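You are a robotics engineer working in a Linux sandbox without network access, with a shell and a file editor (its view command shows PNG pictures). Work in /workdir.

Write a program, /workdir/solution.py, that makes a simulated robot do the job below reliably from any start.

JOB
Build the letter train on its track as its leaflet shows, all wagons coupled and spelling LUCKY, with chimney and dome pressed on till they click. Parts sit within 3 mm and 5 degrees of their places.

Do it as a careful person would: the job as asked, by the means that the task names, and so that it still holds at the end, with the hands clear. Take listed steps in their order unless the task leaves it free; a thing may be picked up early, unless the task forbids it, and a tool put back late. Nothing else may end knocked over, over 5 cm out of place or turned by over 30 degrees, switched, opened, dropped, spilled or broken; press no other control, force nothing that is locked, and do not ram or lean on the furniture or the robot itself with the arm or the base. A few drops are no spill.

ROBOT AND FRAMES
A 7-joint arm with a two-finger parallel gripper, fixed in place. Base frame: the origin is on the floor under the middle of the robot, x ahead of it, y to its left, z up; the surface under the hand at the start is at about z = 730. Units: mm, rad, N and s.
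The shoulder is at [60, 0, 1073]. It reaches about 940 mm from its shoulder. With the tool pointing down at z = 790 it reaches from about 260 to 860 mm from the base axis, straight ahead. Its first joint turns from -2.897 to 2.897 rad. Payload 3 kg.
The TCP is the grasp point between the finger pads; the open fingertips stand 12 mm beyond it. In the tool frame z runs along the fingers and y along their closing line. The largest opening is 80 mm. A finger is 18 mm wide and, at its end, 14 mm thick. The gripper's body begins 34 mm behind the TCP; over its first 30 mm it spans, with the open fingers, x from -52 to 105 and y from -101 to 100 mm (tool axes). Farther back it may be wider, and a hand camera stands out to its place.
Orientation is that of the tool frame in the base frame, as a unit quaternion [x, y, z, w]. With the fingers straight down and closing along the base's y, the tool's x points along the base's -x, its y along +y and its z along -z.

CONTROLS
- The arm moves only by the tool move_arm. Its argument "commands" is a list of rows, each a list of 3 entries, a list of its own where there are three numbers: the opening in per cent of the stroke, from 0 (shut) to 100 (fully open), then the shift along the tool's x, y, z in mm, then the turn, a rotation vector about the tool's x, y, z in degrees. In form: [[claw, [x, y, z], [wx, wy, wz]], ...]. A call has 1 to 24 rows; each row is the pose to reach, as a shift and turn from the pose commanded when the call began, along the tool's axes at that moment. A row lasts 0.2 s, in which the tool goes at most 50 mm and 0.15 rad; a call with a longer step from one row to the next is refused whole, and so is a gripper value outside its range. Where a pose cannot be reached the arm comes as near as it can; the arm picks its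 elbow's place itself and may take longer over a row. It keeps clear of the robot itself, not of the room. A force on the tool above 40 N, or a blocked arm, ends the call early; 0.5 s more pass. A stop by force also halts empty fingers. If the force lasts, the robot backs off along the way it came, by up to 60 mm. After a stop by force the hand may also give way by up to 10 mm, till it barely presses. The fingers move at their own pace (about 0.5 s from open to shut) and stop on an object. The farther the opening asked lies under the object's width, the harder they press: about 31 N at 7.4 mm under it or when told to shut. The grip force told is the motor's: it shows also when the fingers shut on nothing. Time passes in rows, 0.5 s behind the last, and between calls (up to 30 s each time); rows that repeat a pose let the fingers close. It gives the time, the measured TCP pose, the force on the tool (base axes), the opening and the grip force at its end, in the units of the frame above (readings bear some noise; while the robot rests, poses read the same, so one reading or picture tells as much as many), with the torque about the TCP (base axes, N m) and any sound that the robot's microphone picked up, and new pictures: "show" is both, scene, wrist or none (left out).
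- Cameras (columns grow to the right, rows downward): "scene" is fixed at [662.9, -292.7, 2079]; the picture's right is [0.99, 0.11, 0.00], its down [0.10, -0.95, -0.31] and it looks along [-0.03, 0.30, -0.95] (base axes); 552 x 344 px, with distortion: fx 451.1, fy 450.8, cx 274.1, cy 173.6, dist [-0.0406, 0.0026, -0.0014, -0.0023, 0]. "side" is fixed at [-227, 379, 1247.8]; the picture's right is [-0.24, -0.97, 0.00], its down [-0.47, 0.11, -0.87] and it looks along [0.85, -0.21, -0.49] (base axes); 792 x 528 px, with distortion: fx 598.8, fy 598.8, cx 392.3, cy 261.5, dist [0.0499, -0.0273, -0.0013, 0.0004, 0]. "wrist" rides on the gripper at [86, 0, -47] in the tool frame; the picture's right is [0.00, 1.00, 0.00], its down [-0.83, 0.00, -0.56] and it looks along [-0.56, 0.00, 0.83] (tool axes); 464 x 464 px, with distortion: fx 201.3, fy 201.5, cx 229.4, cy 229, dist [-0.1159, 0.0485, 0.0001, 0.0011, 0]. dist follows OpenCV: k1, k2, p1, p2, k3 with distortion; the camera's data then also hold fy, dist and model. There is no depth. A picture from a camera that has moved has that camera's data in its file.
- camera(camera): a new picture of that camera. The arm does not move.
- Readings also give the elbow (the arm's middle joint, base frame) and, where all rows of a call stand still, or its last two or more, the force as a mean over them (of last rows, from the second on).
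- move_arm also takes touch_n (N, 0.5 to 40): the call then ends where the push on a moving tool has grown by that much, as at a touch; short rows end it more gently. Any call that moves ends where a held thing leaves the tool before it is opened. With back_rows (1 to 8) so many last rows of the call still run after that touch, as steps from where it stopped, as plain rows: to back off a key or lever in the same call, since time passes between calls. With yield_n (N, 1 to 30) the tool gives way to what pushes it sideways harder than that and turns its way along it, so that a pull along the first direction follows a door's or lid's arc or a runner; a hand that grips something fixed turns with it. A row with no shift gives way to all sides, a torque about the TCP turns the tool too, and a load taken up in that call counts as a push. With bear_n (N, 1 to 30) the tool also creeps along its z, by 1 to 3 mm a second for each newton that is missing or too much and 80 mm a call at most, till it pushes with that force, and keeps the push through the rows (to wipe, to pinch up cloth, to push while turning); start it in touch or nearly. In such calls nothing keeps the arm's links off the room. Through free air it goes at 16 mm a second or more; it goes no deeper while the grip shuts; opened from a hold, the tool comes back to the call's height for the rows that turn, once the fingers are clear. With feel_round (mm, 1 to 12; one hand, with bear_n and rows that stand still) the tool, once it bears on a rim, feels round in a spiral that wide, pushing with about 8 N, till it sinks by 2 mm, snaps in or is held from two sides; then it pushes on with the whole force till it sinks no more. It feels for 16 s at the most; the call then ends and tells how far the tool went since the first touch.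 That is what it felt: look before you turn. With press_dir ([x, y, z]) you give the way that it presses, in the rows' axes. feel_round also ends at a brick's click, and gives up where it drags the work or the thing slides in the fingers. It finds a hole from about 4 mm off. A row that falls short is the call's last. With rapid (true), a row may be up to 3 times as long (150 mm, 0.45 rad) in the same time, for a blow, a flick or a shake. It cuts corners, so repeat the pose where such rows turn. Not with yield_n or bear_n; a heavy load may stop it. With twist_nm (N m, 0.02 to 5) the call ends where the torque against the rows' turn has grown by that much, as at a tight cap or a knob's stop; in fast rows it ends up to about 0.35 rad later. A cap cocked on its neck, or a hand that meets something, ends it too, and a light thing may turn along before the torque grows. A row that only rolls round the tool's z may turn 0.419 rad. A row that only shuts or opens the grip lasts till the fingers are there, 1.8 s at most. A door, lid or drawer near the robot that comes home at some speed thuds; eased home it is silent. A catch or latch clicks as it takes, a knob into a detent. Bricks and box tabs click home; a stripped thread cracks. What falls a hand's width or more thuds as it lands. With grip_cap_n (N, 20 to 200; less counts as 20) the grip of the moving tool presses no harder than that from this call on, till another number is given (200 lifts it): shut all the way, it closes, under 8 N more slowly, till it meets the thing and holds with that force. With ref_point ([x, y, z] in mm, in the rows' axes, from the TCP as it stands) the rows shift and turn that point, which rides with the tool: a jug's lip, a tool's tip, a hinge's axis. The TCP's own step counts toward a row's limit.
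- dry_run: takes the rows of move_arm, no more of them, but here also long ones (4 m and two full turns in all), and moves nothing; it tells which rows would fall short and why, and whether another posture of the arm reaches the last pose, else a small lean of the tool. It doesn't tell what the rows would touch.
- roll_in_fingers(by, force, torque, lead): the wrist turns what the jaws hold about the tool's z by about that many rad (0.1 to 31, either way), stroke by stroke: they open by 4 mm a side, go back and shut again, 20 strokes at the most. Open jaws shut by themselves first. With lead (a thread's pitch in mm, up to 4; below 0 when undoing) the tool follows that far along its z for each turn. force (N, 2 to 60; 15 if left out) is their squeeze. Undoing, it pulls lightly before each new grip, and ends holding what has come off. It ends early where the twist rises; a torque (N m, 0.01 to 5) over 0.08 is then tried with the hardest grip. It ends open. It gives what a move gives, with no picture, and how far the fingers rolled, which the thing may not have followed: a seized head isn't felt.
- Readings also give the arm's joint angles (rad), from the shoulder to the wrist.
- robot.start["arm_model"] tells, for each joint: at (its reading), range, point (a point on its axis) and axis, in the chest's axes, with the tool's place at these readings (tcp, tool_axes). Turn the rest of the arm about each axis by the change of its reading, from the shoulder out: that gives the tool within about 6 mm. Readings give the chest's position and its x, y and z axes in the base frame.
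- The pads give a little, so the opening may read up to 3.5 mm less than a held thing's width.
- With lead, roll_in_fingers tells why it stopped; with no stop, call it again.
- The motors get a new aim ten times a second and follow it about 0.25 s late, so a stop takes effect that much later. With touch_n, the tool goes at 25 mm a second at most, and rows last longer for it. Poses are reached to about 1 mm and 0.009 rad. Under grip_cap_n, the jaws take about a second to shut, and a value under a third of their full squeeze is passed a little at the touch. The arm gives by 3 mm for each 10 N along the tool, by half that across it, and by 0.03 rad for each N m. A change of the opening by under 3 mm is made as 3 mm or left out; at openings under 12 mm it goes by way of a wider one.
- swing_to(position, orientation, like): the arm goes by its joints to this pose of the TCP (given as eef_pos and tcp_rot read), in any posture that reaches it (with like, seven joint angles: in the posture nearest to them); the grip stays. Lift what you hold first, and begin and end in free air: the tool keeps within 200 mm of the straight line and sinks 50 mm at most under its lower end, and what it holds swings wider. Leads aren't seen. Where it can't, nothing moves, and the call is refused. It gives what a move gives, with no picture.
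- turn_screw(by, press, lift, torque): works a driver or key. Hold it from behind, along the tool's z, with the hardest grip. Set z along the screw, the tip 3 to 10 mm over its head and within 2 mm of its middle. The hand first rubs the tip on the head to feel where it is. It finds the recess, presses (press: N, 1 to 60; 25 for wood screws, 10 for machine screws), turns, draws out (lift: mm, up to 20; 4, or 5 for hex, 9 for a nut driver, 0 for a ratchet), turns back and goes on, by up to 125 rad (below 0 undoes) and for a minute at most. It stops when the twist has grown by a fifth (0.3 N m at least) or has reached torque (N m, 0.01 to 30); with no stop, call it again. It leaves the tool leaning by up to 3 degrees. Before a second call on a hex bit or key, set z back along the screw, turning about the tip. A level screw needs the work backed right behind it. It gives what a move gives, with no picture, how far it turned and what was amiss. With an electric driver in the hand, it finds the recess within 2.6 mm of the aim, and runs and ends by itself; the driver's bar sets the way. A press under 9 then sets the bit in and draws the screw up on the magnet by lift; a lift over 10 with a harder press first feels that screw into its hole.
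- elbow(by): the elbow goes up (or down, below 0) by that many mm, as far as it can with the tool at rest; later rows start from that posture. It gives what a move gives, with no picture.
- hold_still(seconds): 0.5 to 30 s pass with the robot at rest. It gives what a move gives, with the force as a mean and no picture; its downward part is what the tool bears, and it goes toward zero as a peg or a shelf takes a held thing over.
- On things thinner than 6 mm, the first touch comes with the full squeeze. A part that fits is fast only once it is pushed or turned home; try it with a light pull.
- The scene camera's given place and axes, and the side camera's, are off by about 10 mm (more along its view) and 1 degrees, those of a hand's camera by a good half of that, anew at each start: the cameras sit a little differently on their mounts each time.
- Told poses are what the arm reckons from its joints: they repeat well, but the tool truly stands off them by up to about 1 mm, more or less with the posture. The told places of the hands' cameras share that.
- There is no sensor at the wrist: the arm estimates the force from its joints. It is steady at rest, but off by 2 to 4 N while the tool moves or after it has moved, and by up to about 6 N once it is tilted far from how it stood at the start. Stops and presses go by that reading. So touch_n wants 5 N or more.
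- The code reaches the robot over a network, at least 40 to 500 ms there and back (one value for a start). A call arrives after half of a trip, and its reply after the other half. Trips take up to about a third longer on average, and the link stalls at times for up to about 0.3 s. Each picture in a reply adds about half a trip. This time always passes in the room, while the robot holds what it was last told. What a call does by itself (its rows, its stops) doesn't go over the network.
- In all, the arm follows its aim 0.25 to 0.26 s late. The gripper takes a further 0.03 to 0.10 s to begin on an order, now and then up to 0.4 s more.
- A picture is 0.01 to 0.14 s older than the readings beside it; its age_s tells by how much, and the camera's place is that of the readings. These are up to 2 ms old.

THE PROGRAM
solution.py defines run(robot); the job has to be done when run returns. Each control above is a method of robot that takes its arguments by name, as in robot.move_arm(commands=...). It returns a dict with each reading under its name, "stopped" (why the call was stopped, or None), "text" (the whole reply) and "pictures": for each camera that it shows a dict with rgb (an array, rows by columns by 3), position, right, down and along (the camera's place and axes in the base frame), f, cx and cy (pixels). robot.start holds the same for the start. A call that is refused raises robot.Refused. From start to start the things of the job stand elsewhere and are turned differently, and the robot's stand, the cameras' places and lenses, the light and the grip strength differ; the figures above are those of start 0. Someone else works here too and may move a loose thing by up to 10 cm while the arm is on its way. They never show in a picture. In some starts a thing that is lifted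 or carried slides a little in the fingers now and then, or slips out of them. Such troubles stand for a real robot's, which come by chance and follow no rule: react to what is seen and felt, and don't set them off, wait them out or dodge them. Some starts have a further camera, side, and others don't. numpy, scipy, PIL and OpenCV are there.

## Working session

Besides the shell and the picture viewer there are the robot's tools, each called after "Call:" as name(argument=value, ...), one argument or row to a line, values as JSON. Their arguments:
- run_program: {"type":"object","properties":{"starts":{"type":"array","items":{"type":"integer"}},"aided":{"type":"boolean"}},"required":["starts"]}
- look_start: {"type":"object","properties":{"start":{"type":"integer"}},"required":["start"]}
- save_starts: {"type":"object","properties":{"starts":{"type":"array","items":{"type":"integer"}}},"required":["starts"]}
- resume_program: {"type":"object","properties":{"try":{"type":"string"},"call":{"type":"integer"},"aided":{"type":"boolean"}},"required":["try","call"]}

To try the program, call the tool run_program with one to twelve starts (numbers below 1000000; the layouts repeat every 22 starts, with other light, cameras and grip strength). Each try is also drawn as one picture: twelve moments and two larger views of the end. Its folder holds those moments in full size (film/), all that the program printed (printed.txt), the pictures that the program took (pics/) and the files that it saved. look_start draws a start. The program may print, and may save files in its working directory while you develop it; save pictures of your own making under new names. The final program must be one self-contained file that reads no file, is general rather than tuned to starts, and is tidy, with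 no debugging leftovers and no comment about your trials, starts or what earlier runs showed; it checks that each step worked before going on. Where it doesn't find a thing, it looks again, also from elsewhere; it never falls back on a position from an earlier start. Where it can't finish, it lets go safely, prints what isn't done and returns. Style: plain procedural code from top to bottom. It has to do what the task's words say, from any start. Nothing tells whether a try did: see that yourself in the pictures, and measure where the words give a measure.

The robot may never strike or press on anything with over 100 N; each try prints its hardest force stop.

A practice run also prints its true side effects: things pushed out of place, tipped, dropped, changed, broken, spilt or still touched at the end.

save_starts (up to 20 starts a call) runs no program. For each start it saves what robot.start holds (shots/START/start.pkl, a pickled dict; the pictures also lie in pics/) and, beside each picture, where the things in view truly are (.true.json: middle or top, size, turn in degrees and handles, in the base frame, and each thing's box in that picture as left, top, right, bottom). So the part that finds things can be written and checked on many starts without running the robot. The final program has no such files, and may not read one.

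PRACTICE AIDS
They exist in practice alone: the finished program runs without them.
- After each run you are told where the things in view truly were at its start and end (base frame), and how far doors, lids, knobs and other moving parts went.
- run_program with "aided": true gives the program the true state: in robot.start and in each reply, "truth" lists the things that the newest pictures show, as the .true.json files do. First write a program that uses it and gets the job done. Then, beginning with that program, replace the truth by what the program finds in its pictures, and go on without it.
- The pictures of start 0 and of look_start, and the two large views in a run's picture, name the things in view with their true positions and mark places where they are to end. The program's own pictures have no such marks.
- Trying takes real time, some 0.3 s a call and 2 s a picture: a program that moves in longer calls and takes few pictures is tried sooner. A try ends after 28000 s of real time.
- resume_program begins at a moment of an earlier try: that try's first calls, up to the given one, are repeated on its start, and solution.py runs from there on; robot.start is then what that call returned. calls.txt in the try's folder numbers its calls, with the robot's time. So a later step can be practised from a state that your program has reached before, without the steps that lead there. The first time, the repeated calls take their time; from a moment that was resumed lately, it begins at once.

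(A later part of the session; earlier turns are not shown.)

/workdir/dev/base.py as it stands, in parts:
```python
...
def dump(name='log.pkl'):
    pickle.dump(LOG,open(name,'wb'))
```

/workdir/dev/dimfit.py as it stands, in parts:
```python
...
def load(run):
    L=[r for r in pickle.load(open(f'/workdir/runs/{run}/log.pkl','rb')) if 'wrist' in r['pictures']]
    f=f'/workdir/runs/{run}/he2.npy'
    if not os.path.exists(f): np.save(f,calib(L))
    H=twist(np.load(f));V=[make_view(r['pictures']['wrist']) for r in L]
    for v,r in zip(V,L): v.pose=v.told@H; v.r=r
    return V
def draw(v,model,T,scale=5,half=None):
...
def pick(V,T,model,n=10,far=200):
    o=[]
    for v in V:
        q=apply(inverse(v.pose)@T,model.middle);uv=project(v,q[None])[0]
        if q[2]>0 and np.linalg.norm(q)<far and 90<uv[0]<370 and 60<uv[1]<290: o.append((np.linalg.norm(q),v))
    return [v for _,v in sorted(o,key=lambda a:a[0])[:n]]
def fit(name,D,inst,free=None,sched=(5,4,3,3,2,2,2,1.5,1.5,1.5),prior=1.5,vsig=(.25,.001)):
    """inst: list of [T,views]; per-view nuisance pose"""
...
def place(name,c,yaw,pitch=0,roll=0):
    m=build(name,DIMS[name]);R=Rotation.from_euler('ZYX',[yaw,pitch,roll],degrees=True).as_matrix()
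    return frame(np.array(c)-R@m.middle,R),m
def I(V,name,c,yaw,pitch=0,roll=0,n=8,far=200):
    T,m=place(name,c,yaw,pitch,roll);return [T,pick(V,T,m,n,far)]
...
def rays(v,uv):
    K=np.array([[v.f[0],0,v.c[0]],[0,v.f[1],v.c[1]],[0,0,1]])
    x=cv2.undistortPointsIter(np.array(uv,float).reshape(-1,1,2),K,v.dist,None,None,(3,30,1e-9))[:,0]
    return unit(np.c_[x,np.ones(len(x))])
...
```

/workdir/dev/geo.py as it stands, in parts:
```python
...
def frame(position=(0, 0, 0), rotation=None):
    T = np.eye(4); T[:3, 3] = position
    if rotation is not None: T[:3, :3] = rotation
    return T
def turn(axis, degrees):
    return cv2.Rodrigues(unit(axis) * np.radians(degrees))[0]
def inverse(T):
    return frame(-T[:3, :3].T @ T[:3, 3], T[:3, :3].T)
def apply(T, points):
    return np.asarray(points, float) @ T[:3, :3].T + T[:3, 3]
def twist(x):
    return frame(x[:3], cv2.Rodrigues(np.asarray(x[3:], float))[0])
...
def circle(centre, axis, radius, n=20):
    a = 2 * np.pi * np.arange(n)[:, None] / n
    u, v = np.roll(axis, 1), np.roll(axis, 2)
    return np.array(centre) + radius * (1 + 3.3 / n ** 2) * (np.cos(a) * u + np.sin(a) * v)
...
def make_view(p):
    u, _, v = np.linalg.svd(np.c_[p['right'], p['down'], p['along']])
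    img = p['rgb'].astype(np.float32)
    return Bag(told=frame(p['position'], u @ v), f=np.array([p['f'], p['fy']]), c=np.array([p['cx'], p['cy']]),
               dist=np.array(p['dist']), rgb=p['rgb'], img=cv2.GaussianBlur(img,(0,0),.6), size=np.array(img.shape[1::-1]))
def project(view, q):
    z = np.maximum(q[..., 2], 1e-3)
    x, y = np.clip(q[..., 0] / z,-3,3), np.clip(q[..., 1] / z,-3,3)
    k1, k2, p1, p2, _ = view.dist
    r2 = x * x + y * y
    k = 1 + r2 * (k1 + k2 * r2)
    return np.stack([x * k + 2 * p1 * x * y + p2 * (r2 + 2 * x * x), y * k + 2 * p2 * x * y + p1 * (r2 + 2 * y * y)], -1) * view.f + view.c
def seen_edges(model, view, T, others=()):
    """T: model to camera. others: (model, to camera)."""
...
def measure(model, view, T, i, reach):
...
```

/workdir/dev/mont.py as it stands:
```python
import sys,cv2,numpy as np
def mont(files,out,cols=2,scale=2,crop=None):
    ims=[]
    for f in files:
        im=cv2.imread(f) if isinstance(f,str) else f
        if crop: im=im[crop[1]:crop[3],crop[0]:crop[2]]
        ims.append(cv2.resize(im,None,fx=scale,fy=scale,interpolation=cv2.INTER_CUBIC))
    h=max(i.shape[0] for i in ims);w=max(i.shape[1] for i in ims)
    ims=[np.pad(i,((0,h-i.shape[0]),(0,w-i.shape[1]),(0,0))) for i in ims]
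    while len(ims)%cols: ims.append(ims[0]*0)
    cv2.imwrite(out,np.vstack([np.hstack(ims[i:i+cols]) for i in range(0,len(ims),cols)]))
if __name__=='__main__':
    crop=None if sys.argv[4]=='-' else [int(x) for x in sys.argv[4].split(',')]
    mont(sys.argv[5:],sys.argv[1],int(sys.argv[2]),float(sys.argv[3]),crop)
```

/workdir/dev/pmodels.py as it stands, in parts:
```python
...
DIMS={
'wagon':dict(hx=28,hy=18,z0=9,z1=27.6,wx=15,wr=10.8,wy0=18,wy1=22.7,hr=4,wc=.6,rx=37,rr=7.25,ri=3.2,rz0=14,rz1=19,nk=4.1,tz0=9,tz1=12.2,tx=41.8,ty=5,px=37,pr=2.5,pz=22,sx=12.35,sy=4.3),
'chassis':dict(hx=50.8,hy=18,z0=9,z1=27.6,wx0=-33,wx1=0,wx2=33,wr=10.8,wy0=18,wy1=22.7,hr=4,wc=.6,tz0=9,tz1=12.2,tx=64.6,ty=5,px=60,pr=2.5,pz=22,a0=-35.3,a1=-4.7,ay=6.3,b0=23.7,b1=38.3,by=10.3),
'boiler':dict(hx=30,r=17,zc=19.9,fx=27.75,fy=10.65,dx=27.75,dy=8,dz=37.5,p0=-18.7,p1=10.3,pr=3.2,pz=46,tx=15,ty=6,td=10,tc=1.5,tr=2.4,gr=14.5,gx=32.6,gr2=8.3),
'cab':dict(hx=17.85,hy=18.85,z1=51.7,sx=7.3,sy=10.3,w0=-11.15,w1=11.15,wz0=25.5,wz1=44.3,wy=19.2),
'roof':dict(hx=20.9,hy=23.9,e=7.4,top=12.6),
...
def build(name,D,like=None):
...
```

View /tmp/a.png

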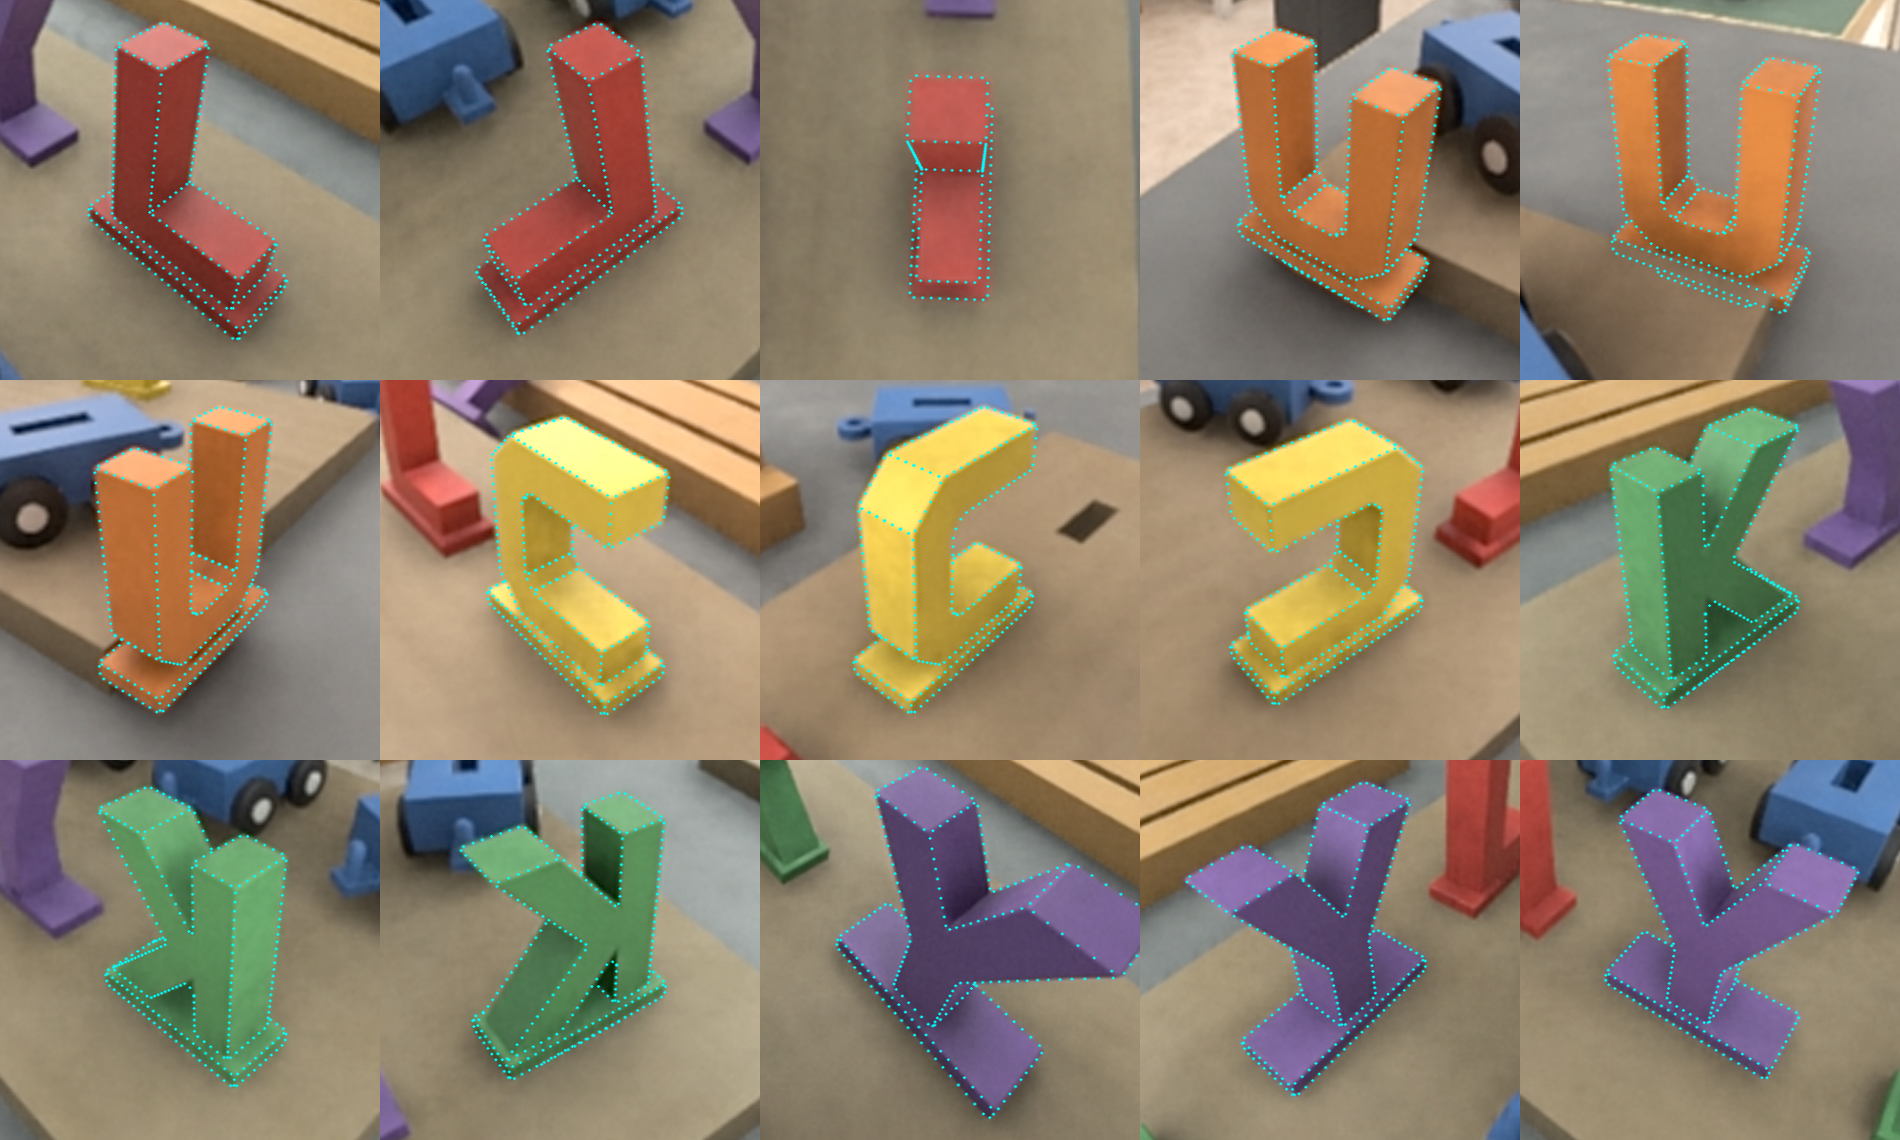

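```bash
cd /workdir/dev; cat > d5.py <<'E'
from dimfit import *
V=load('005_start0');V20=load('006_start20');V18=load('006_start18');V5=load('006_start5');V10=load('006_start10');V21=load('006_start21')
out=[]
def look(V,name,c,yaw,p=0,r=0,n=5):
    T,vs=I(V,name,c,yaw,p,r,n);m=build(name,DIMS[name])
    for v in vs: out.append(draw(v,m,inverse(v.pose)@T,half=45))
    for _ in range(n-len(vs)): out.append(np.zeros((400,400,3),np.uint8))
look(V,'chimney',(272,415,756),165,82)
look(V5,'chimney',(136,437,744),0,180)
look(V5,'dome',(174,487,757),0)
look(V21,'dome',(234,603,738),0,90)
look(V20,'dome',(520,368,740),0,120)
mont(out,'/tmp/a.png',5,.8)
E
time python3 d5.py
```

```text
real	0m1.215s
user	0m1.341s
sys	0m0.343s
```

View /tmp/a.png

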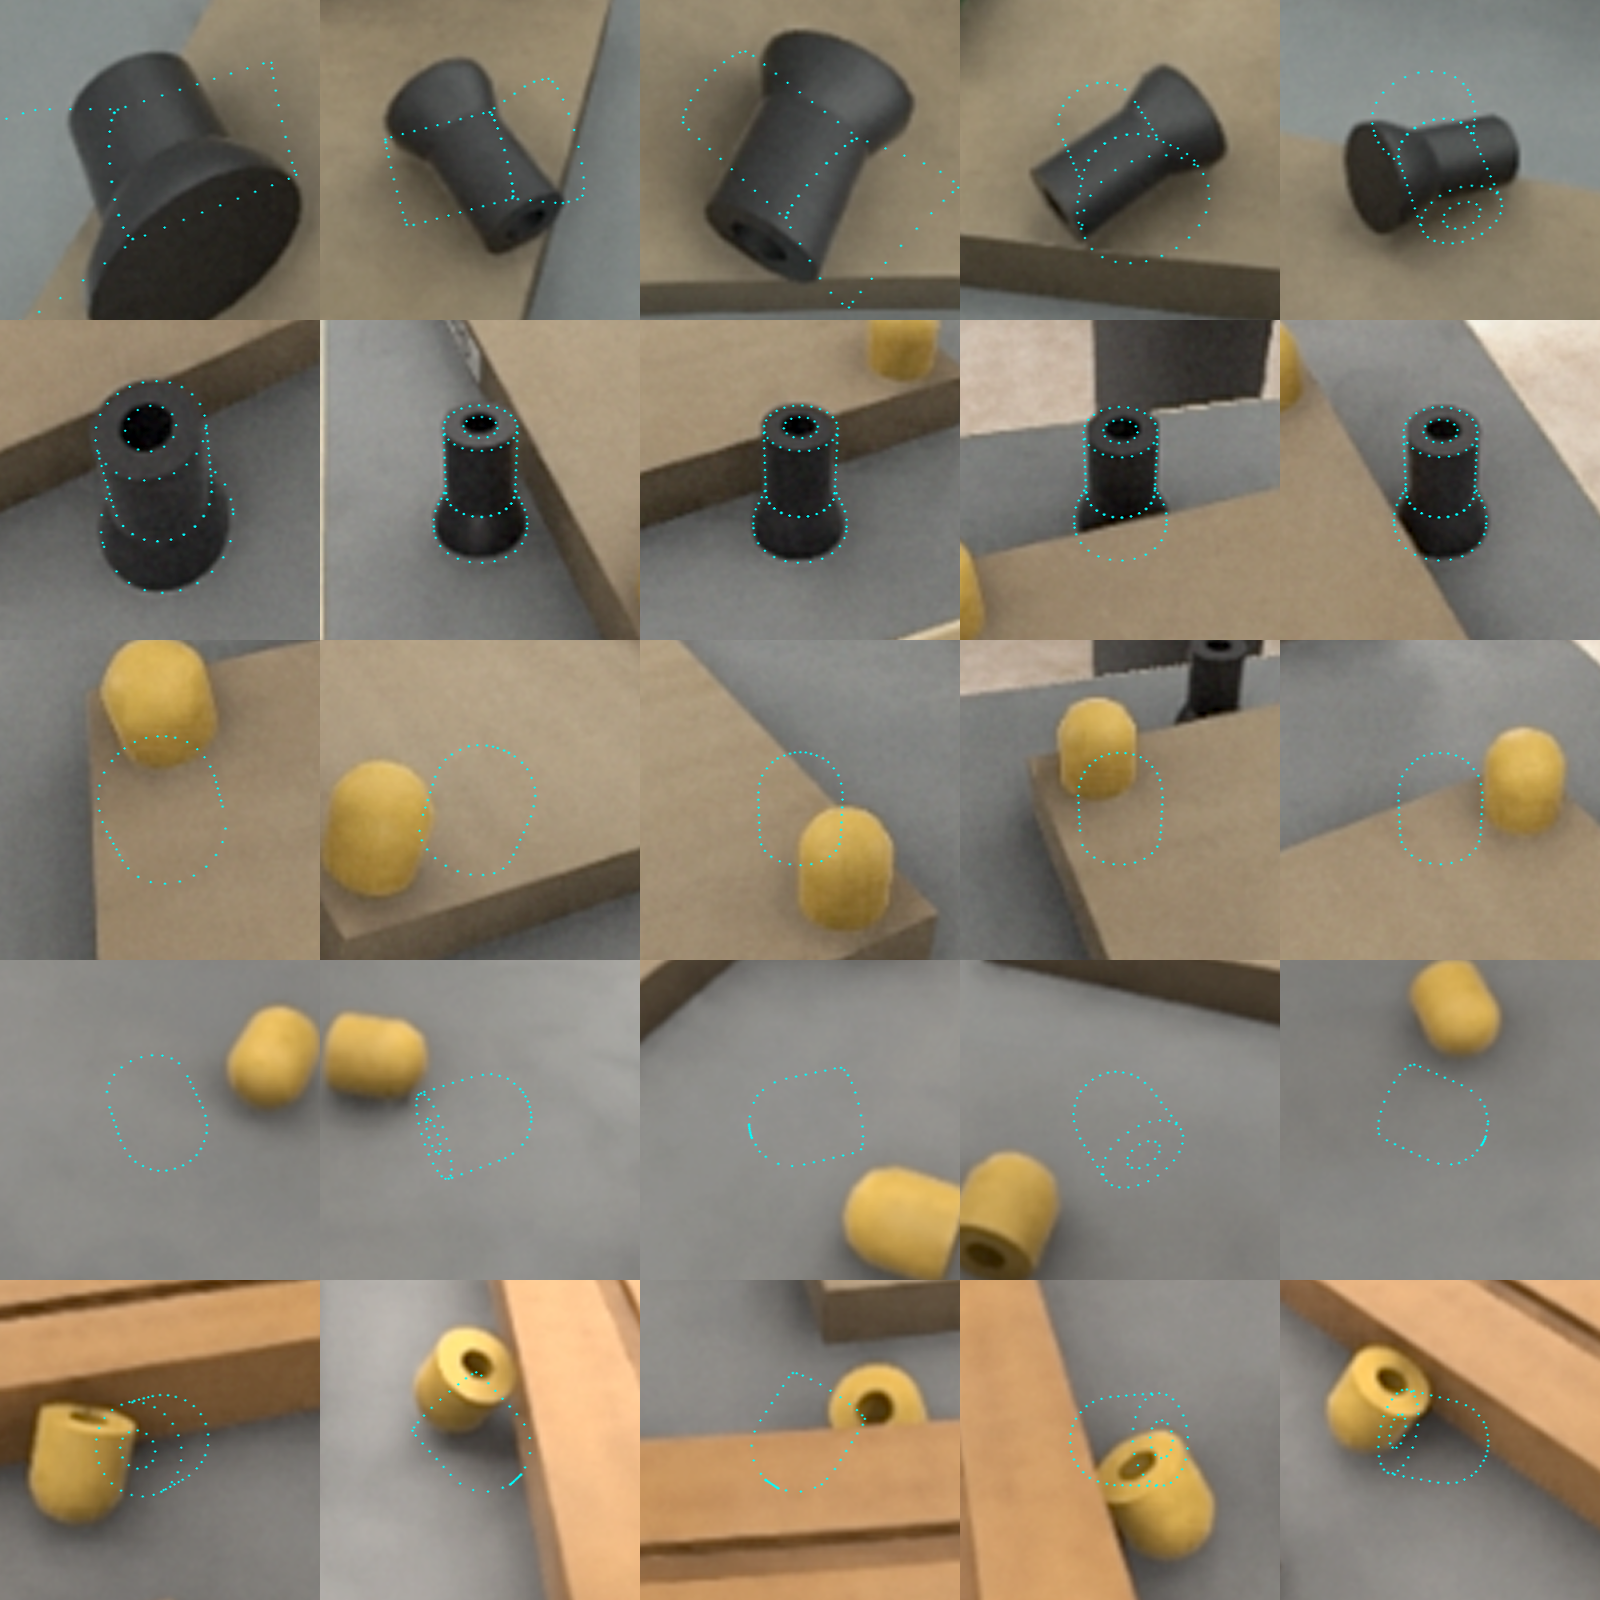

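```bash
cd /workdir/dev; cat >> dimfit.py <<'E'
def posefit(m,Tw,V,sched=(8,6,5,4,3,2,2)):
    for reach in sched:
        A=np.diag([.05]*3+[5]*3);b=np.zeros(6);sc=0;tot=1e-9
        for v in V:
            T=inverse(v.pose)@Tw;i,rim=seen_edges(m,v,T)
            if len(i)<5: continue
            tg,n,w=measure(m,v,T,i,reach)
            P=m.points[i]-m.middle;q=apply(T,m.points[i]);uv=project(v,q);r=((tg-uv)*n).sum(1)
            G=np.stack([((project(v,q+.01*e)-uv)*n).sum(1)/.01 for e in np.eye(3)],1);Gm=G@T[:3,:3]
            w=w/(1+(r/(.5*reach))**2)**2;sc+=w.sum();tot+=len(w)
            J=np.hstack([Gm,np.cross(P,Gm)]);A+=J.T@(J*w[:,None]);b+=J.T@(w*r)
        Tw=Tw@frame(m.middle)@twist(np.linalg.solve(A,b))@frame(-m.middle)
    return Tw,sc/tot
def multi(V,name,c,n=24,spread=0):
    m=build(name,DIMS[name]);best=[];rng=np.random.default_rng(0)
    vs=pick(V,frame(np.array(c)-m.middle),m,8)
    for R in Rotation.random(n,random_state=1).as_matrix():
        best.append(posefit(m,frame(np.array(c)+rng.normal(0,1,3)*spread-R@m.middle,R),vs))
    T,s=max(best,key=lambda a:a[1]);print(name,round(s,2),apply(T,m.middle).round(1),T[:3,2].round(2));return [T,vs]
def tri_yellow(V,c):
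    A=np.zeros((3,3));b=np.zeros(3)
    for v in pick(V,frame(c),Bag(middle=np.zeros(3)),8):
        r,g,bl=v.img.transpose(2,0,1);m=(r-bl>.5*r)&(g>.72*r)&(r>90)
        n,l,st,ce=cv2.connectedComponentsWithStats(m.astype(np.uint8));uv=project(v,apply(inverse(v.pose),[c]))[0]
        k=[j for j in range(1,n) if st[j,4]>100]
        if not k: continue
        j=min(k,key=lambda j:np.linalg.norm(ce[j]-uv));d=v.pose[:3,:3]@rays(v,ce[j])[0];P=np.eye(3)-np.outer(d,d);A+=P;b+=P@v.pose[:3,3]
    return np.linalg.solve(A,b)
E
cat > d5.py <<'E'
from dimfit import *
V=load('005_start0');V20=load('006_start20');V18=load('006_start18');V5=load('006_start5');V10=load('006_start10');V21=load('006_start21')
out=[]
def do(name,inst,show=(0,2,4),**k):
    D,ims=fit(name,DIMS[name],inst,**k);D,ims=fit(name,D,inst,sched=(3,2,2,2,1.5,1.5,1.5));out.extend(ims[i] for i in show);R[name]=D
R={}
DIMS['chimney'].update(r0=7,z1=20,z2=28.2)
do('chimney',[multi(V,'chimney',(272,415,756)),I(V5,'chimney',(136,437,744),0,180)],show=(0,1,2,8,9))
do('dome',[multi(v,'dome',tri_yellow(v,c)) for v,c in ((V5,(174,487,757)),(V21,(234,603,738)),(V20,(520,368,740)))],show=(0,1,9,11,15))
mont(out,'/tmp/a.png',5,.9);pickle.dump(R,open('R3.pkl','wb'))
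E
time python3 d5.py
```

```text
chimney 0.43 [272.2 414.4 755.8] [ 0.05 -0.99  0.14]
chimney rms 0.17 nu 0.1 r0=7.32 z1=18.98 r1=10.29 z2=26.73? z3=29.03 hr=3.51
   mid [272.3 414.  755.6] org z 753.57 ypr [171.9 -53.7 -76.6]
   mid [135.4 436.8 744.7] org z 759.21 ypr [171.3   0.  180. ]
chimney rms 0.17 nu 0.1 r0=7.33 z1=18.97 r1=10.28 z2=26.65? z3=29.03 hr=3.51
   mid [272.3 413.9 755.6] org z 753.56 ypr [171.4 -55.  -76.1]
   mid [135.4 436.8 744.7] org z 759.22 ypr [1.704e+02 1.000e-01 1.800e+02]
dome 0.66 [174.6 467.4 757.1] [ 0.01 -0.    1.  ]
dome 0.56 [223.8 630.3 738. ] [ 0.76 -0.65  0.  ]
dome 0.43 [508.6 377.9 744.2] [ 0.4  -0.02  0.92]
dome rms 0.2 nu 0.05 r=8.49 z1=11.76? z2=19.40? hr=3.51? k=0.93
   mid [174.6 467.4 757.1] org z 747.41 ypr [-63.    0.5  -0.1]
   mid [223.6 630.5 738. ] org z 737.81 ypr [-130.3   13.8  -89.1]
   mid [508.7 377.8 744.5] org z 735.91 ypr [-91.   -1.2 -26.3]
dome rms 0.19 nu 0.05 r=8.50 z1=11.45? z2=19.31? hr=3.52? k=0.86
   mid [174.6 467.4 757. ] org z 747.42 ypr [-62.9   0.5  -0. ]
   mid [223.6 630.5 738. ] org z 737.79 ypr [-130.4   13.2  -89. ]
   mid [508.9 377.9 744.8] org z 736.36 ypr [-91.8  -3.3 -28.2]
real	0m5.699s
user	0m7.136s
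sys	0m0.368s
```

View /tmp/a.png

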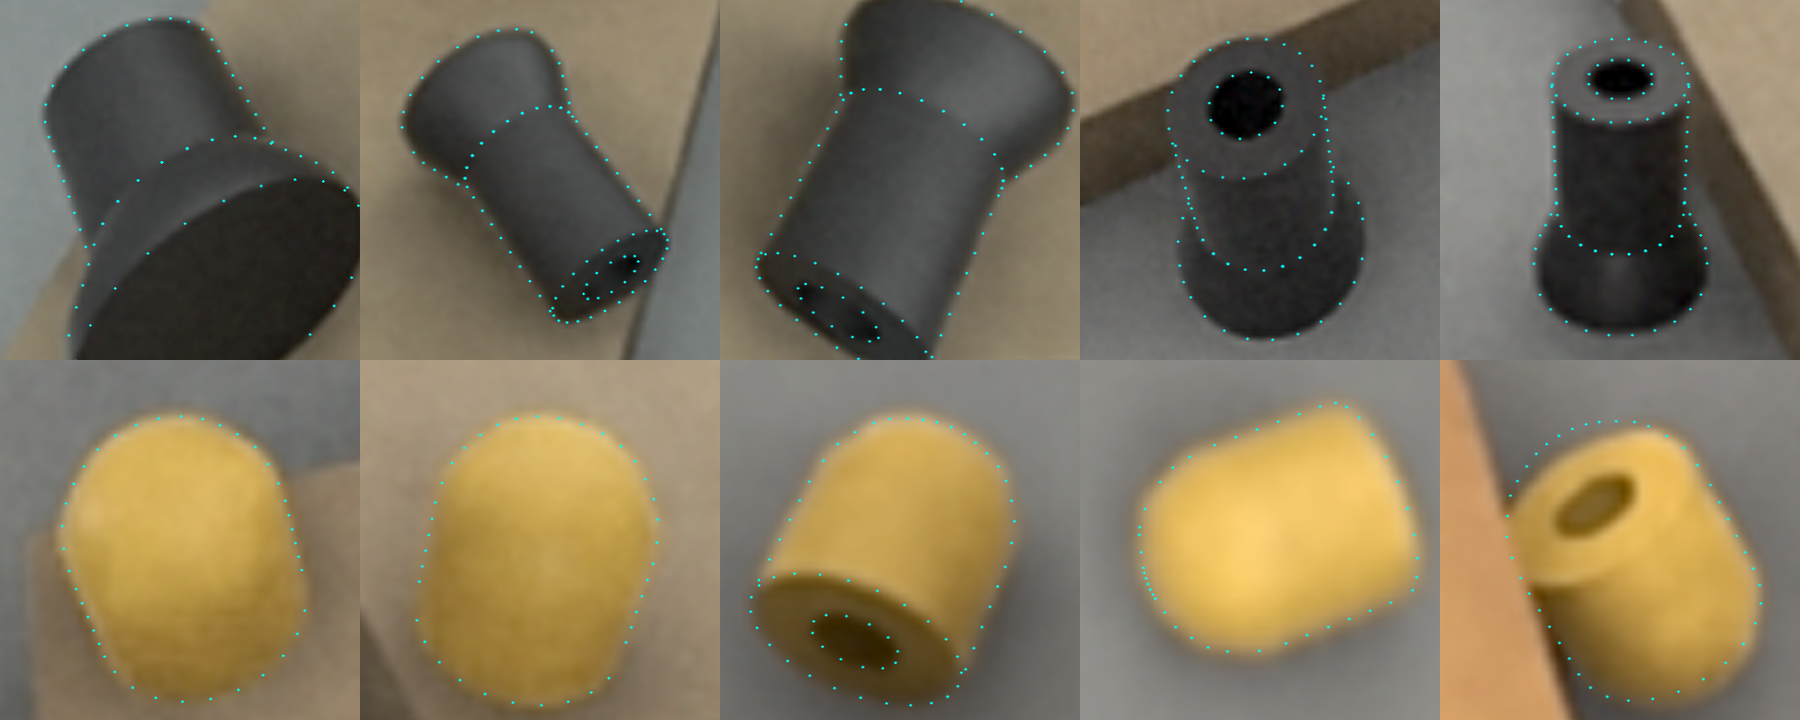

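```bash
cd /workdir/dev; cat > d6.py <<'E'
from dimfit import *
V=load('005_start0');V21=load('006_start21');V20=load('006_start20')
out=[]
def crop(V,Tw,m,p,n,half=110,far=330):
    for v in pick(V,Tw@frame(p),Bag(middle=np.zeros(3)),n,far):
        mm=Bag(**vars(m));mm.middle=np.array(p,float);out.append(draw(v,mm,inverse(v.pose)@Tw,half=half))
T,m=place('track',(670,273,753),-45);crop(V,T,m,(-245,0,25),8)
T,m=place('track',(624,337,753),-46);crop(V20,T,m,(255,0,25),4,70)
T,m=place('track',(589,460,753),-49);crop(V21,T,m,(255,0,25),4,70)
mont(out,'/tmp/a.png',4,1.1)
E
time python3 d6.py
```

```text
real	0m0.896s
user	0m1.103s
sys	0m0.230s
```

View /tmp/a.png

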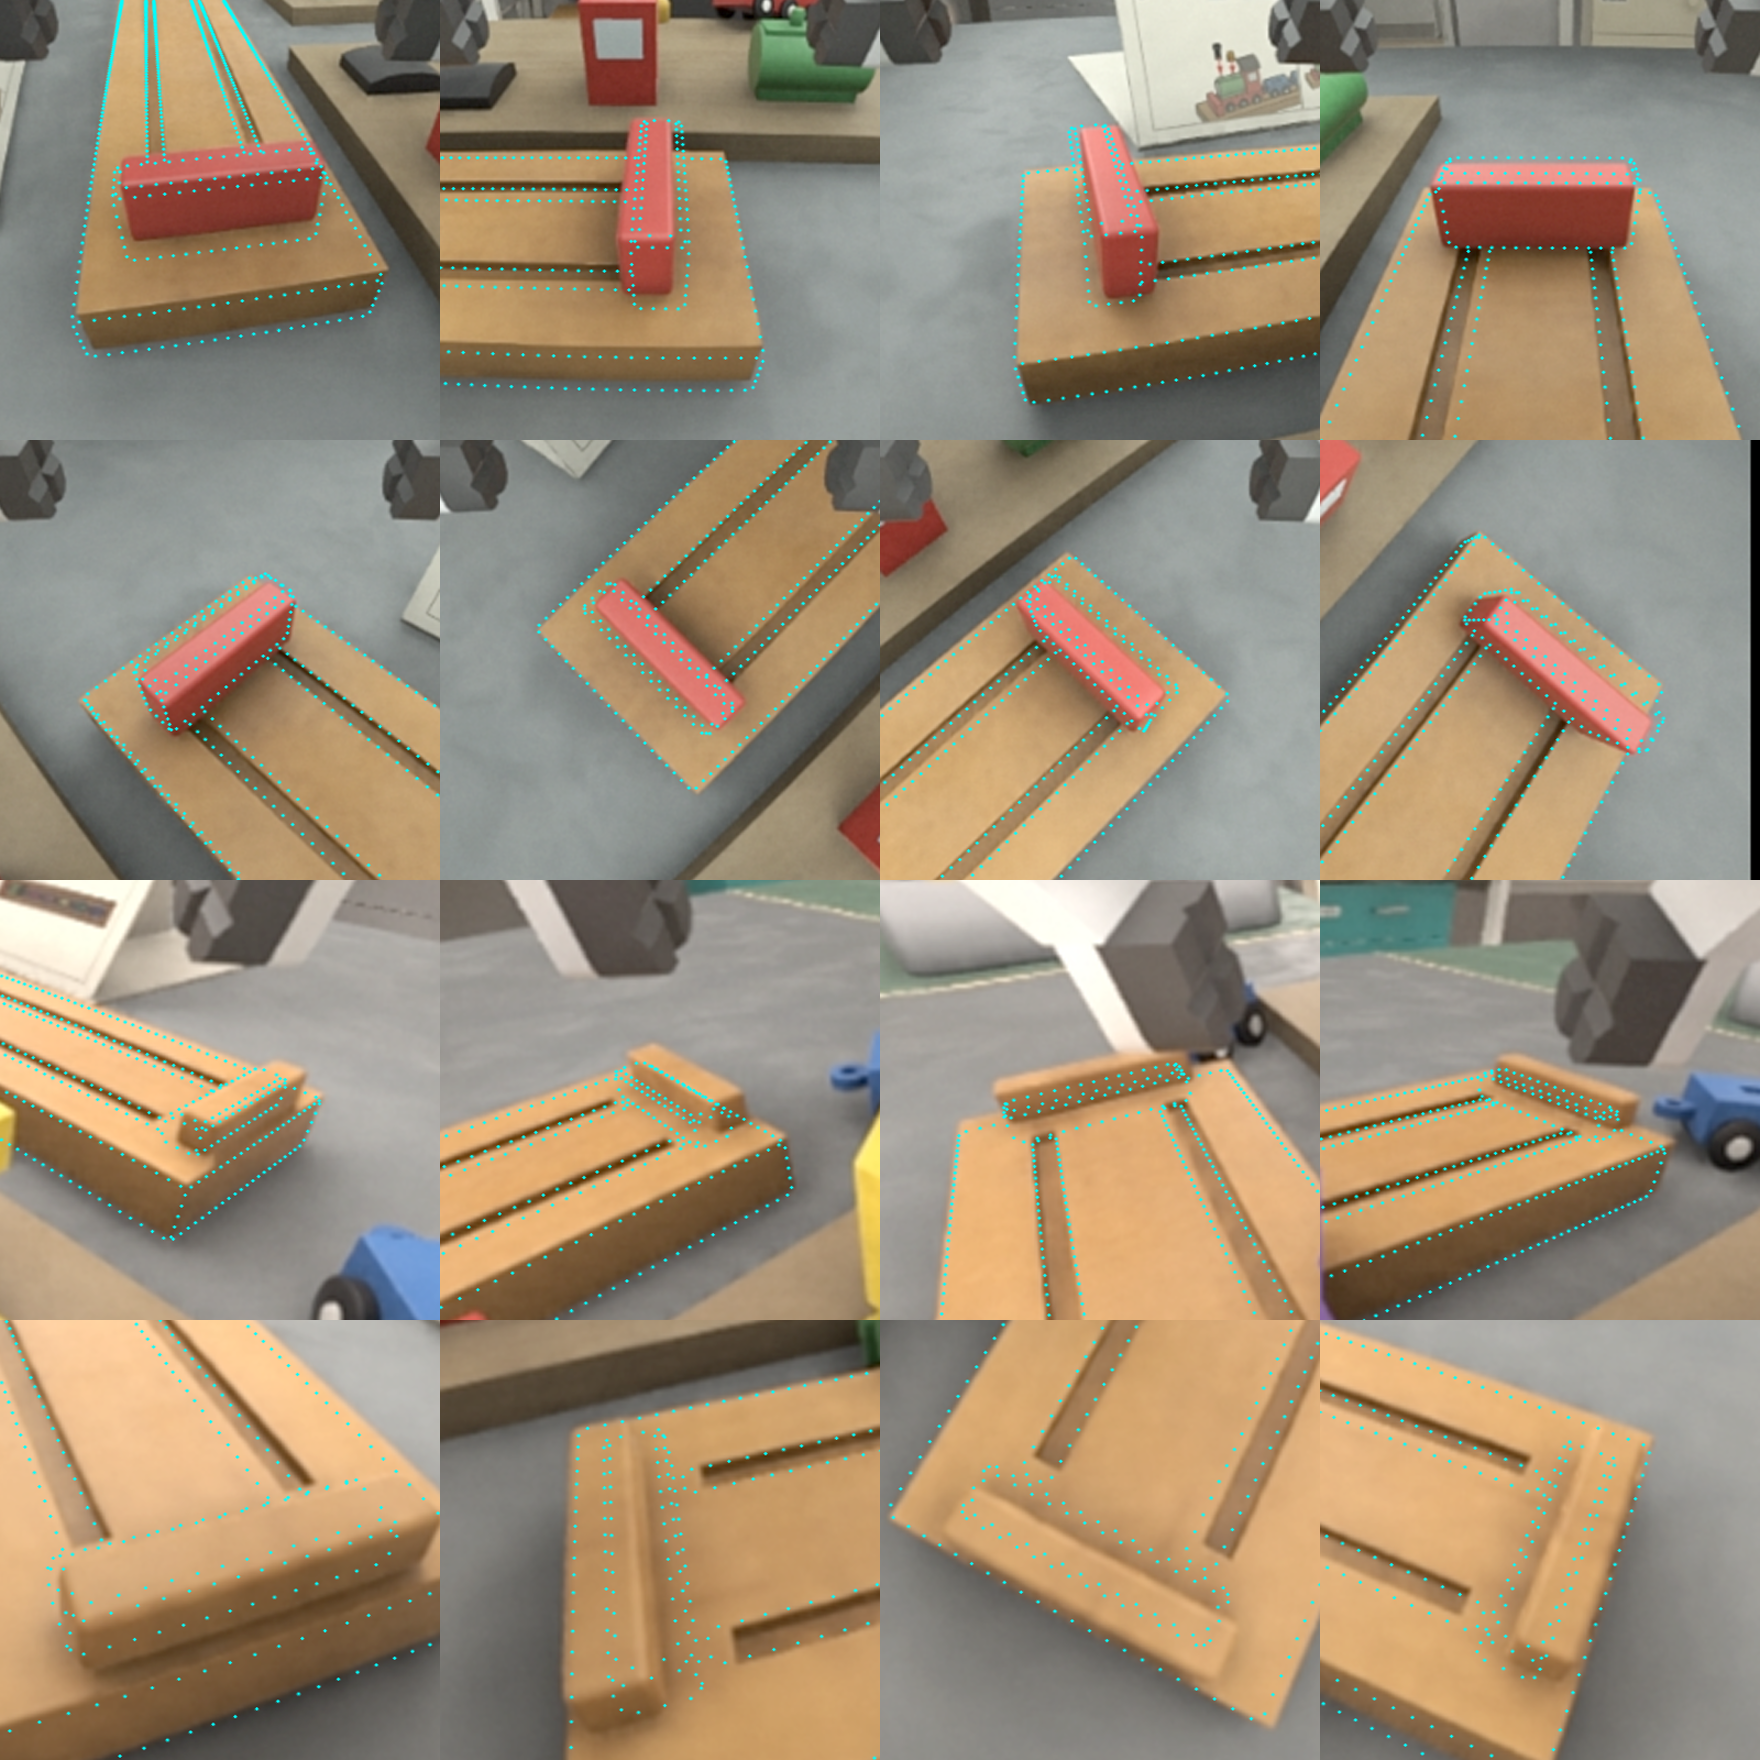

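```bash
cd /workdir/dev; cat > d6.py <<'E'
from dimfit import *
V=load('005_start0');V21=load('006_start21');V20=load('006_start20');V5=load('006_start5')
out=[]
DIMS['track'].update(z1=22,g0=17.3,g1=23.7,gx0=-236,gx1=247,b0=-248,b1=-236,by=29,bc=1.2,e0=257,e1=268,ey=29,ez=33,ec=1.2)
def pk(V,T,ps,n): 
    o=[]
    for p in ps: o+=[v for v in pick(V,T@frame(p),Bag(middle=np.zeros(3)),n,330) if not any(v is u for u in o)]
    return o
inst=[]
for v,c,y,ps in ((V,(670,273,753),-45,[(-245,0,25),(100,0,25)]),(V20,(624,337,753),-46,[(255,0,25),(-150,0,25)]),(V21,(589,460,753),-49,[(255,0,25),(-100,0,25)])):
    T,m=place('track',c,y);inst.append([T,pk(v,T,ps,9)])
D,ims=fit('track',DIMS['track'],inst,sched=(8,6,6,5,5,4,4,3,3,2,2,2),prior=3)
D,ims=fit('track',D,inst,sched=(3,3,2,2,2,1.5,1.5),prior=3)
m=build('track',D)
def crop(a,p,n,half=110,far=330):
    Tw,V=inst[a]
    for v in pick(V,Tw@frame(p),Bag(middle=np.zeros(3)),n,far):
        mm=Bag(**vars(m));mm.middle=np.array(p,float);out.append(draw(v,mm,inverse(v.pose)@Tw,half=half))
crop(0,(-245,0,25),4);crop(1,(255,0,25),2,70);crop(2,(255,0,25),2,70)
mont(out,'/tmp/a.png',4,1.1)
E
time python3 d6.py
```

```text
track rms 0.21 nu 0.16 hx=271.75 hy=44.94 z1=19.65 g0=16.94 g1=24.02 gx0=-235.97? gx1=245.75 b0=-248.27 b1=-235.27 by=29.55 bz=42.98 bc=0.02 e0=257.00 e1=268.41 ey=29.42 ez=30.80 ec=-0.04
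   mid [670.1 272.5 753. ] org z 731.48 ypr [-44.7   0.    0.1]
   mid [624.  336.4 754. ] org z 732.48 ypr [-46.4  -0.    0.1]
   mid [588.8 459.6 752.9] org z 731.42 ypr [-48.5  -0.    0.2]
track rms 0.19 nu 0.15 hx=271.74 hy=44.94 z1=19.63 g0=16.94 g1=24.03 gx0=-235.94? gx1=245.77 b0=-248.27 b1=-235.25 by=29.55 bz=42.98 bc=0.02 e0=257.03 e1=268.46 ey=29.45 ez=30.78 ec=-0.03
   mid [670.1 272.5 753. ] org z 731.51 ypr [-44.6   0.    0.1]
   mid [623.9 336.4 754. ] org z 732.5 ypr [-46.4  -0.    0.1]
   mid [588.8 459.6 752.9] org z 731.45 ypr [-48.5   0.    0.2]
real	0m3.531s
user	0m5.624s
sys	0m0.347s
```

View /tmp/a.png

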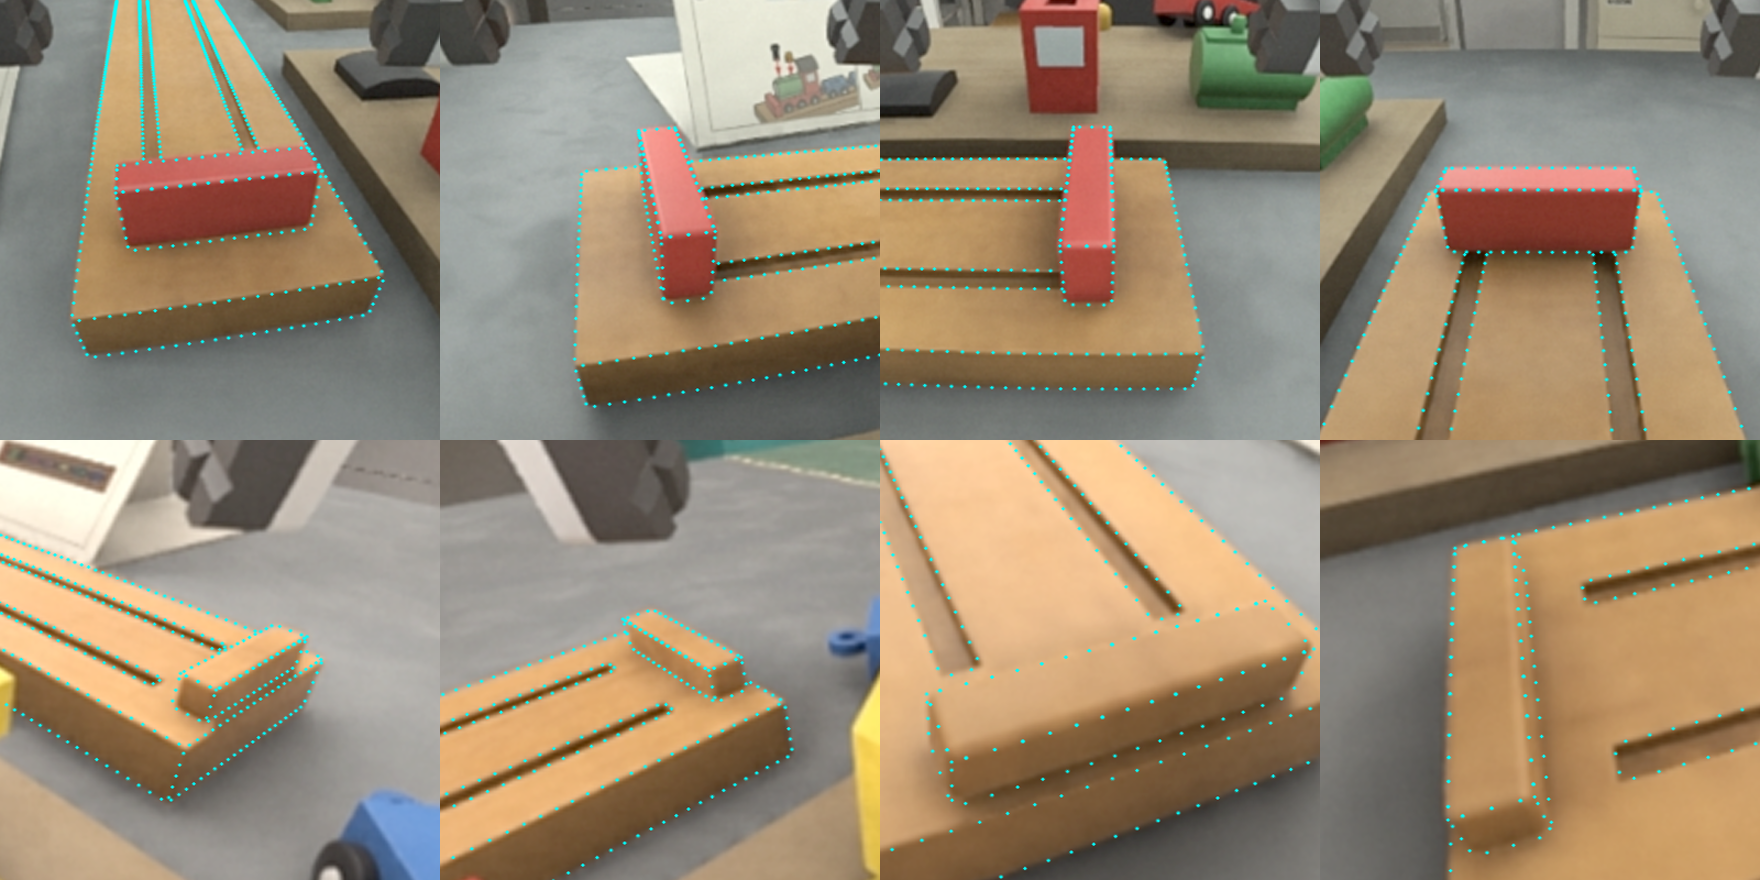

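```bash
cd /workdir/dev; ls ../runs/004_start0/pics | head -40; python3 mont.py /tmp/a.png 2 2 - ../runs/004_start0/pics/004_wrist.png ../runs/004_start0/pics/006_wrist.png
```

```text
000_scene.json
000_scene.png
000_side.json
000_side.png
000_wrist.json
000_wrist.png
001_scene.json
001_scene.png
001_wrist.json
001_wrist.png
002_wrist.json
002_wrist.png
003_wrist.json
003_wrist.png
004_wrist.json
004_wrist.png
006_wrist.json
006_wrist.png
007_scene.json
007_scene.png
007_wrist.json
007_wrist.png
008_scene.json
008_scene.png
008_wrist.json
008_wrist.png
009_wrist.json
009_wrist.png
010_wrist.json
010_wrist.png
011_wrist.json
011_wrist.png
014_wrist.json
014_wrist.png
016_wrist.json
016_wrist.png
017_wrist.json
017_wrist.png
019_wrist.json
019_wrist.png
```

View /tmp/a.png

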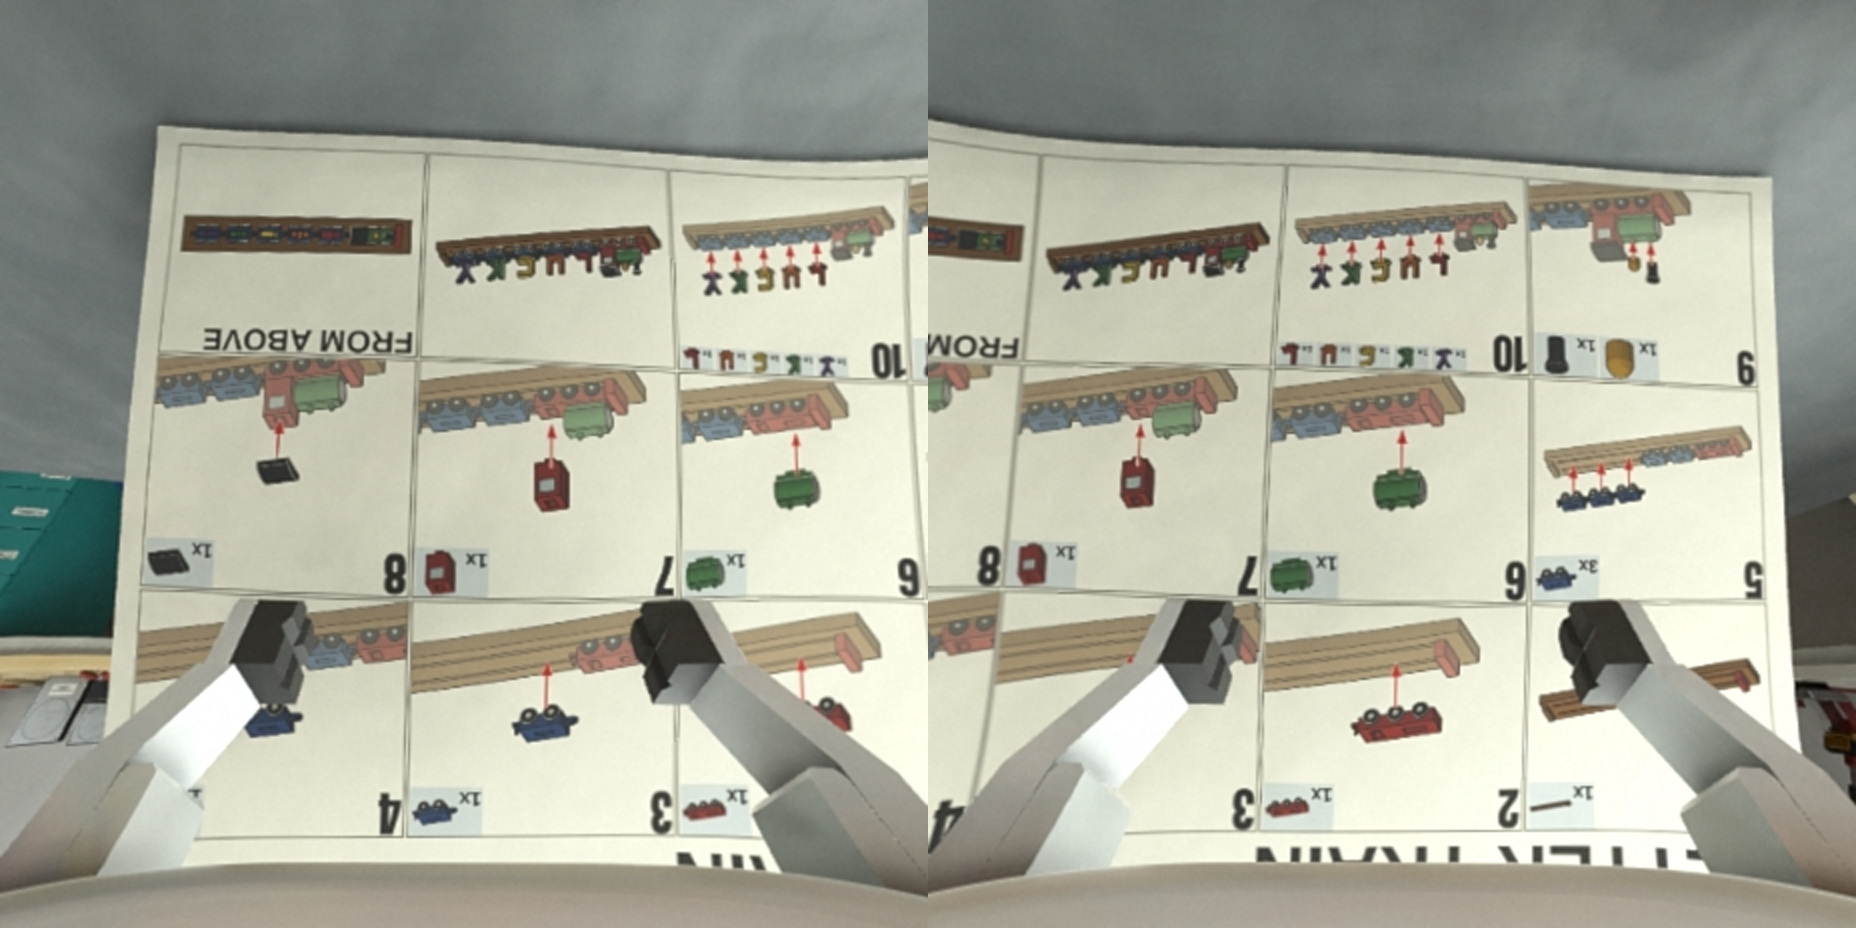

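```bash
cd /workdir/dev; cat > d7.py <<'E'
from dimfit import *
ims=[]
for s in (0,5,8,13):
    st=pickle.load(open(f'../shots/{s}/start.pkl','rb'));v=make_view(st['pictures']['scene'])
    t=[q for q in json.load(open(f'../shots/{s}/pics/000_scene.true.json'))['things'] if q['name']=='display track'][0]
    T=frame(t['centre'][:2]+[747],turn(Z,t['yaw'] if abs(t['yaw'])<90 else t['yaw']+180))
    xs,ys=np.meshgrid(np.arange(-550,550,1.25),np.arange(350,-450,-1.25))
    uv=project(v,apply(inverse(v.told)@T,np.stack([xs,ys,0*xs],-1))).astype(np.float32)
    im=cv2.remap(v.rgb,uv[...,0],uv[...,1],cv2.INTER_CUBIC)[:,:,::-1].copy()
    for x in range(-500,501,100):
        for y in range(-400,301,100): cv2.circle(im,(int((x+550)/1.25),int((350-y)/1.25)),1,(255,255,0),-1)
    ims.append(im)
mont(ims,'/tmp/a.png',2,1)
E
python3 d7.py
```

```text
(no output)
```

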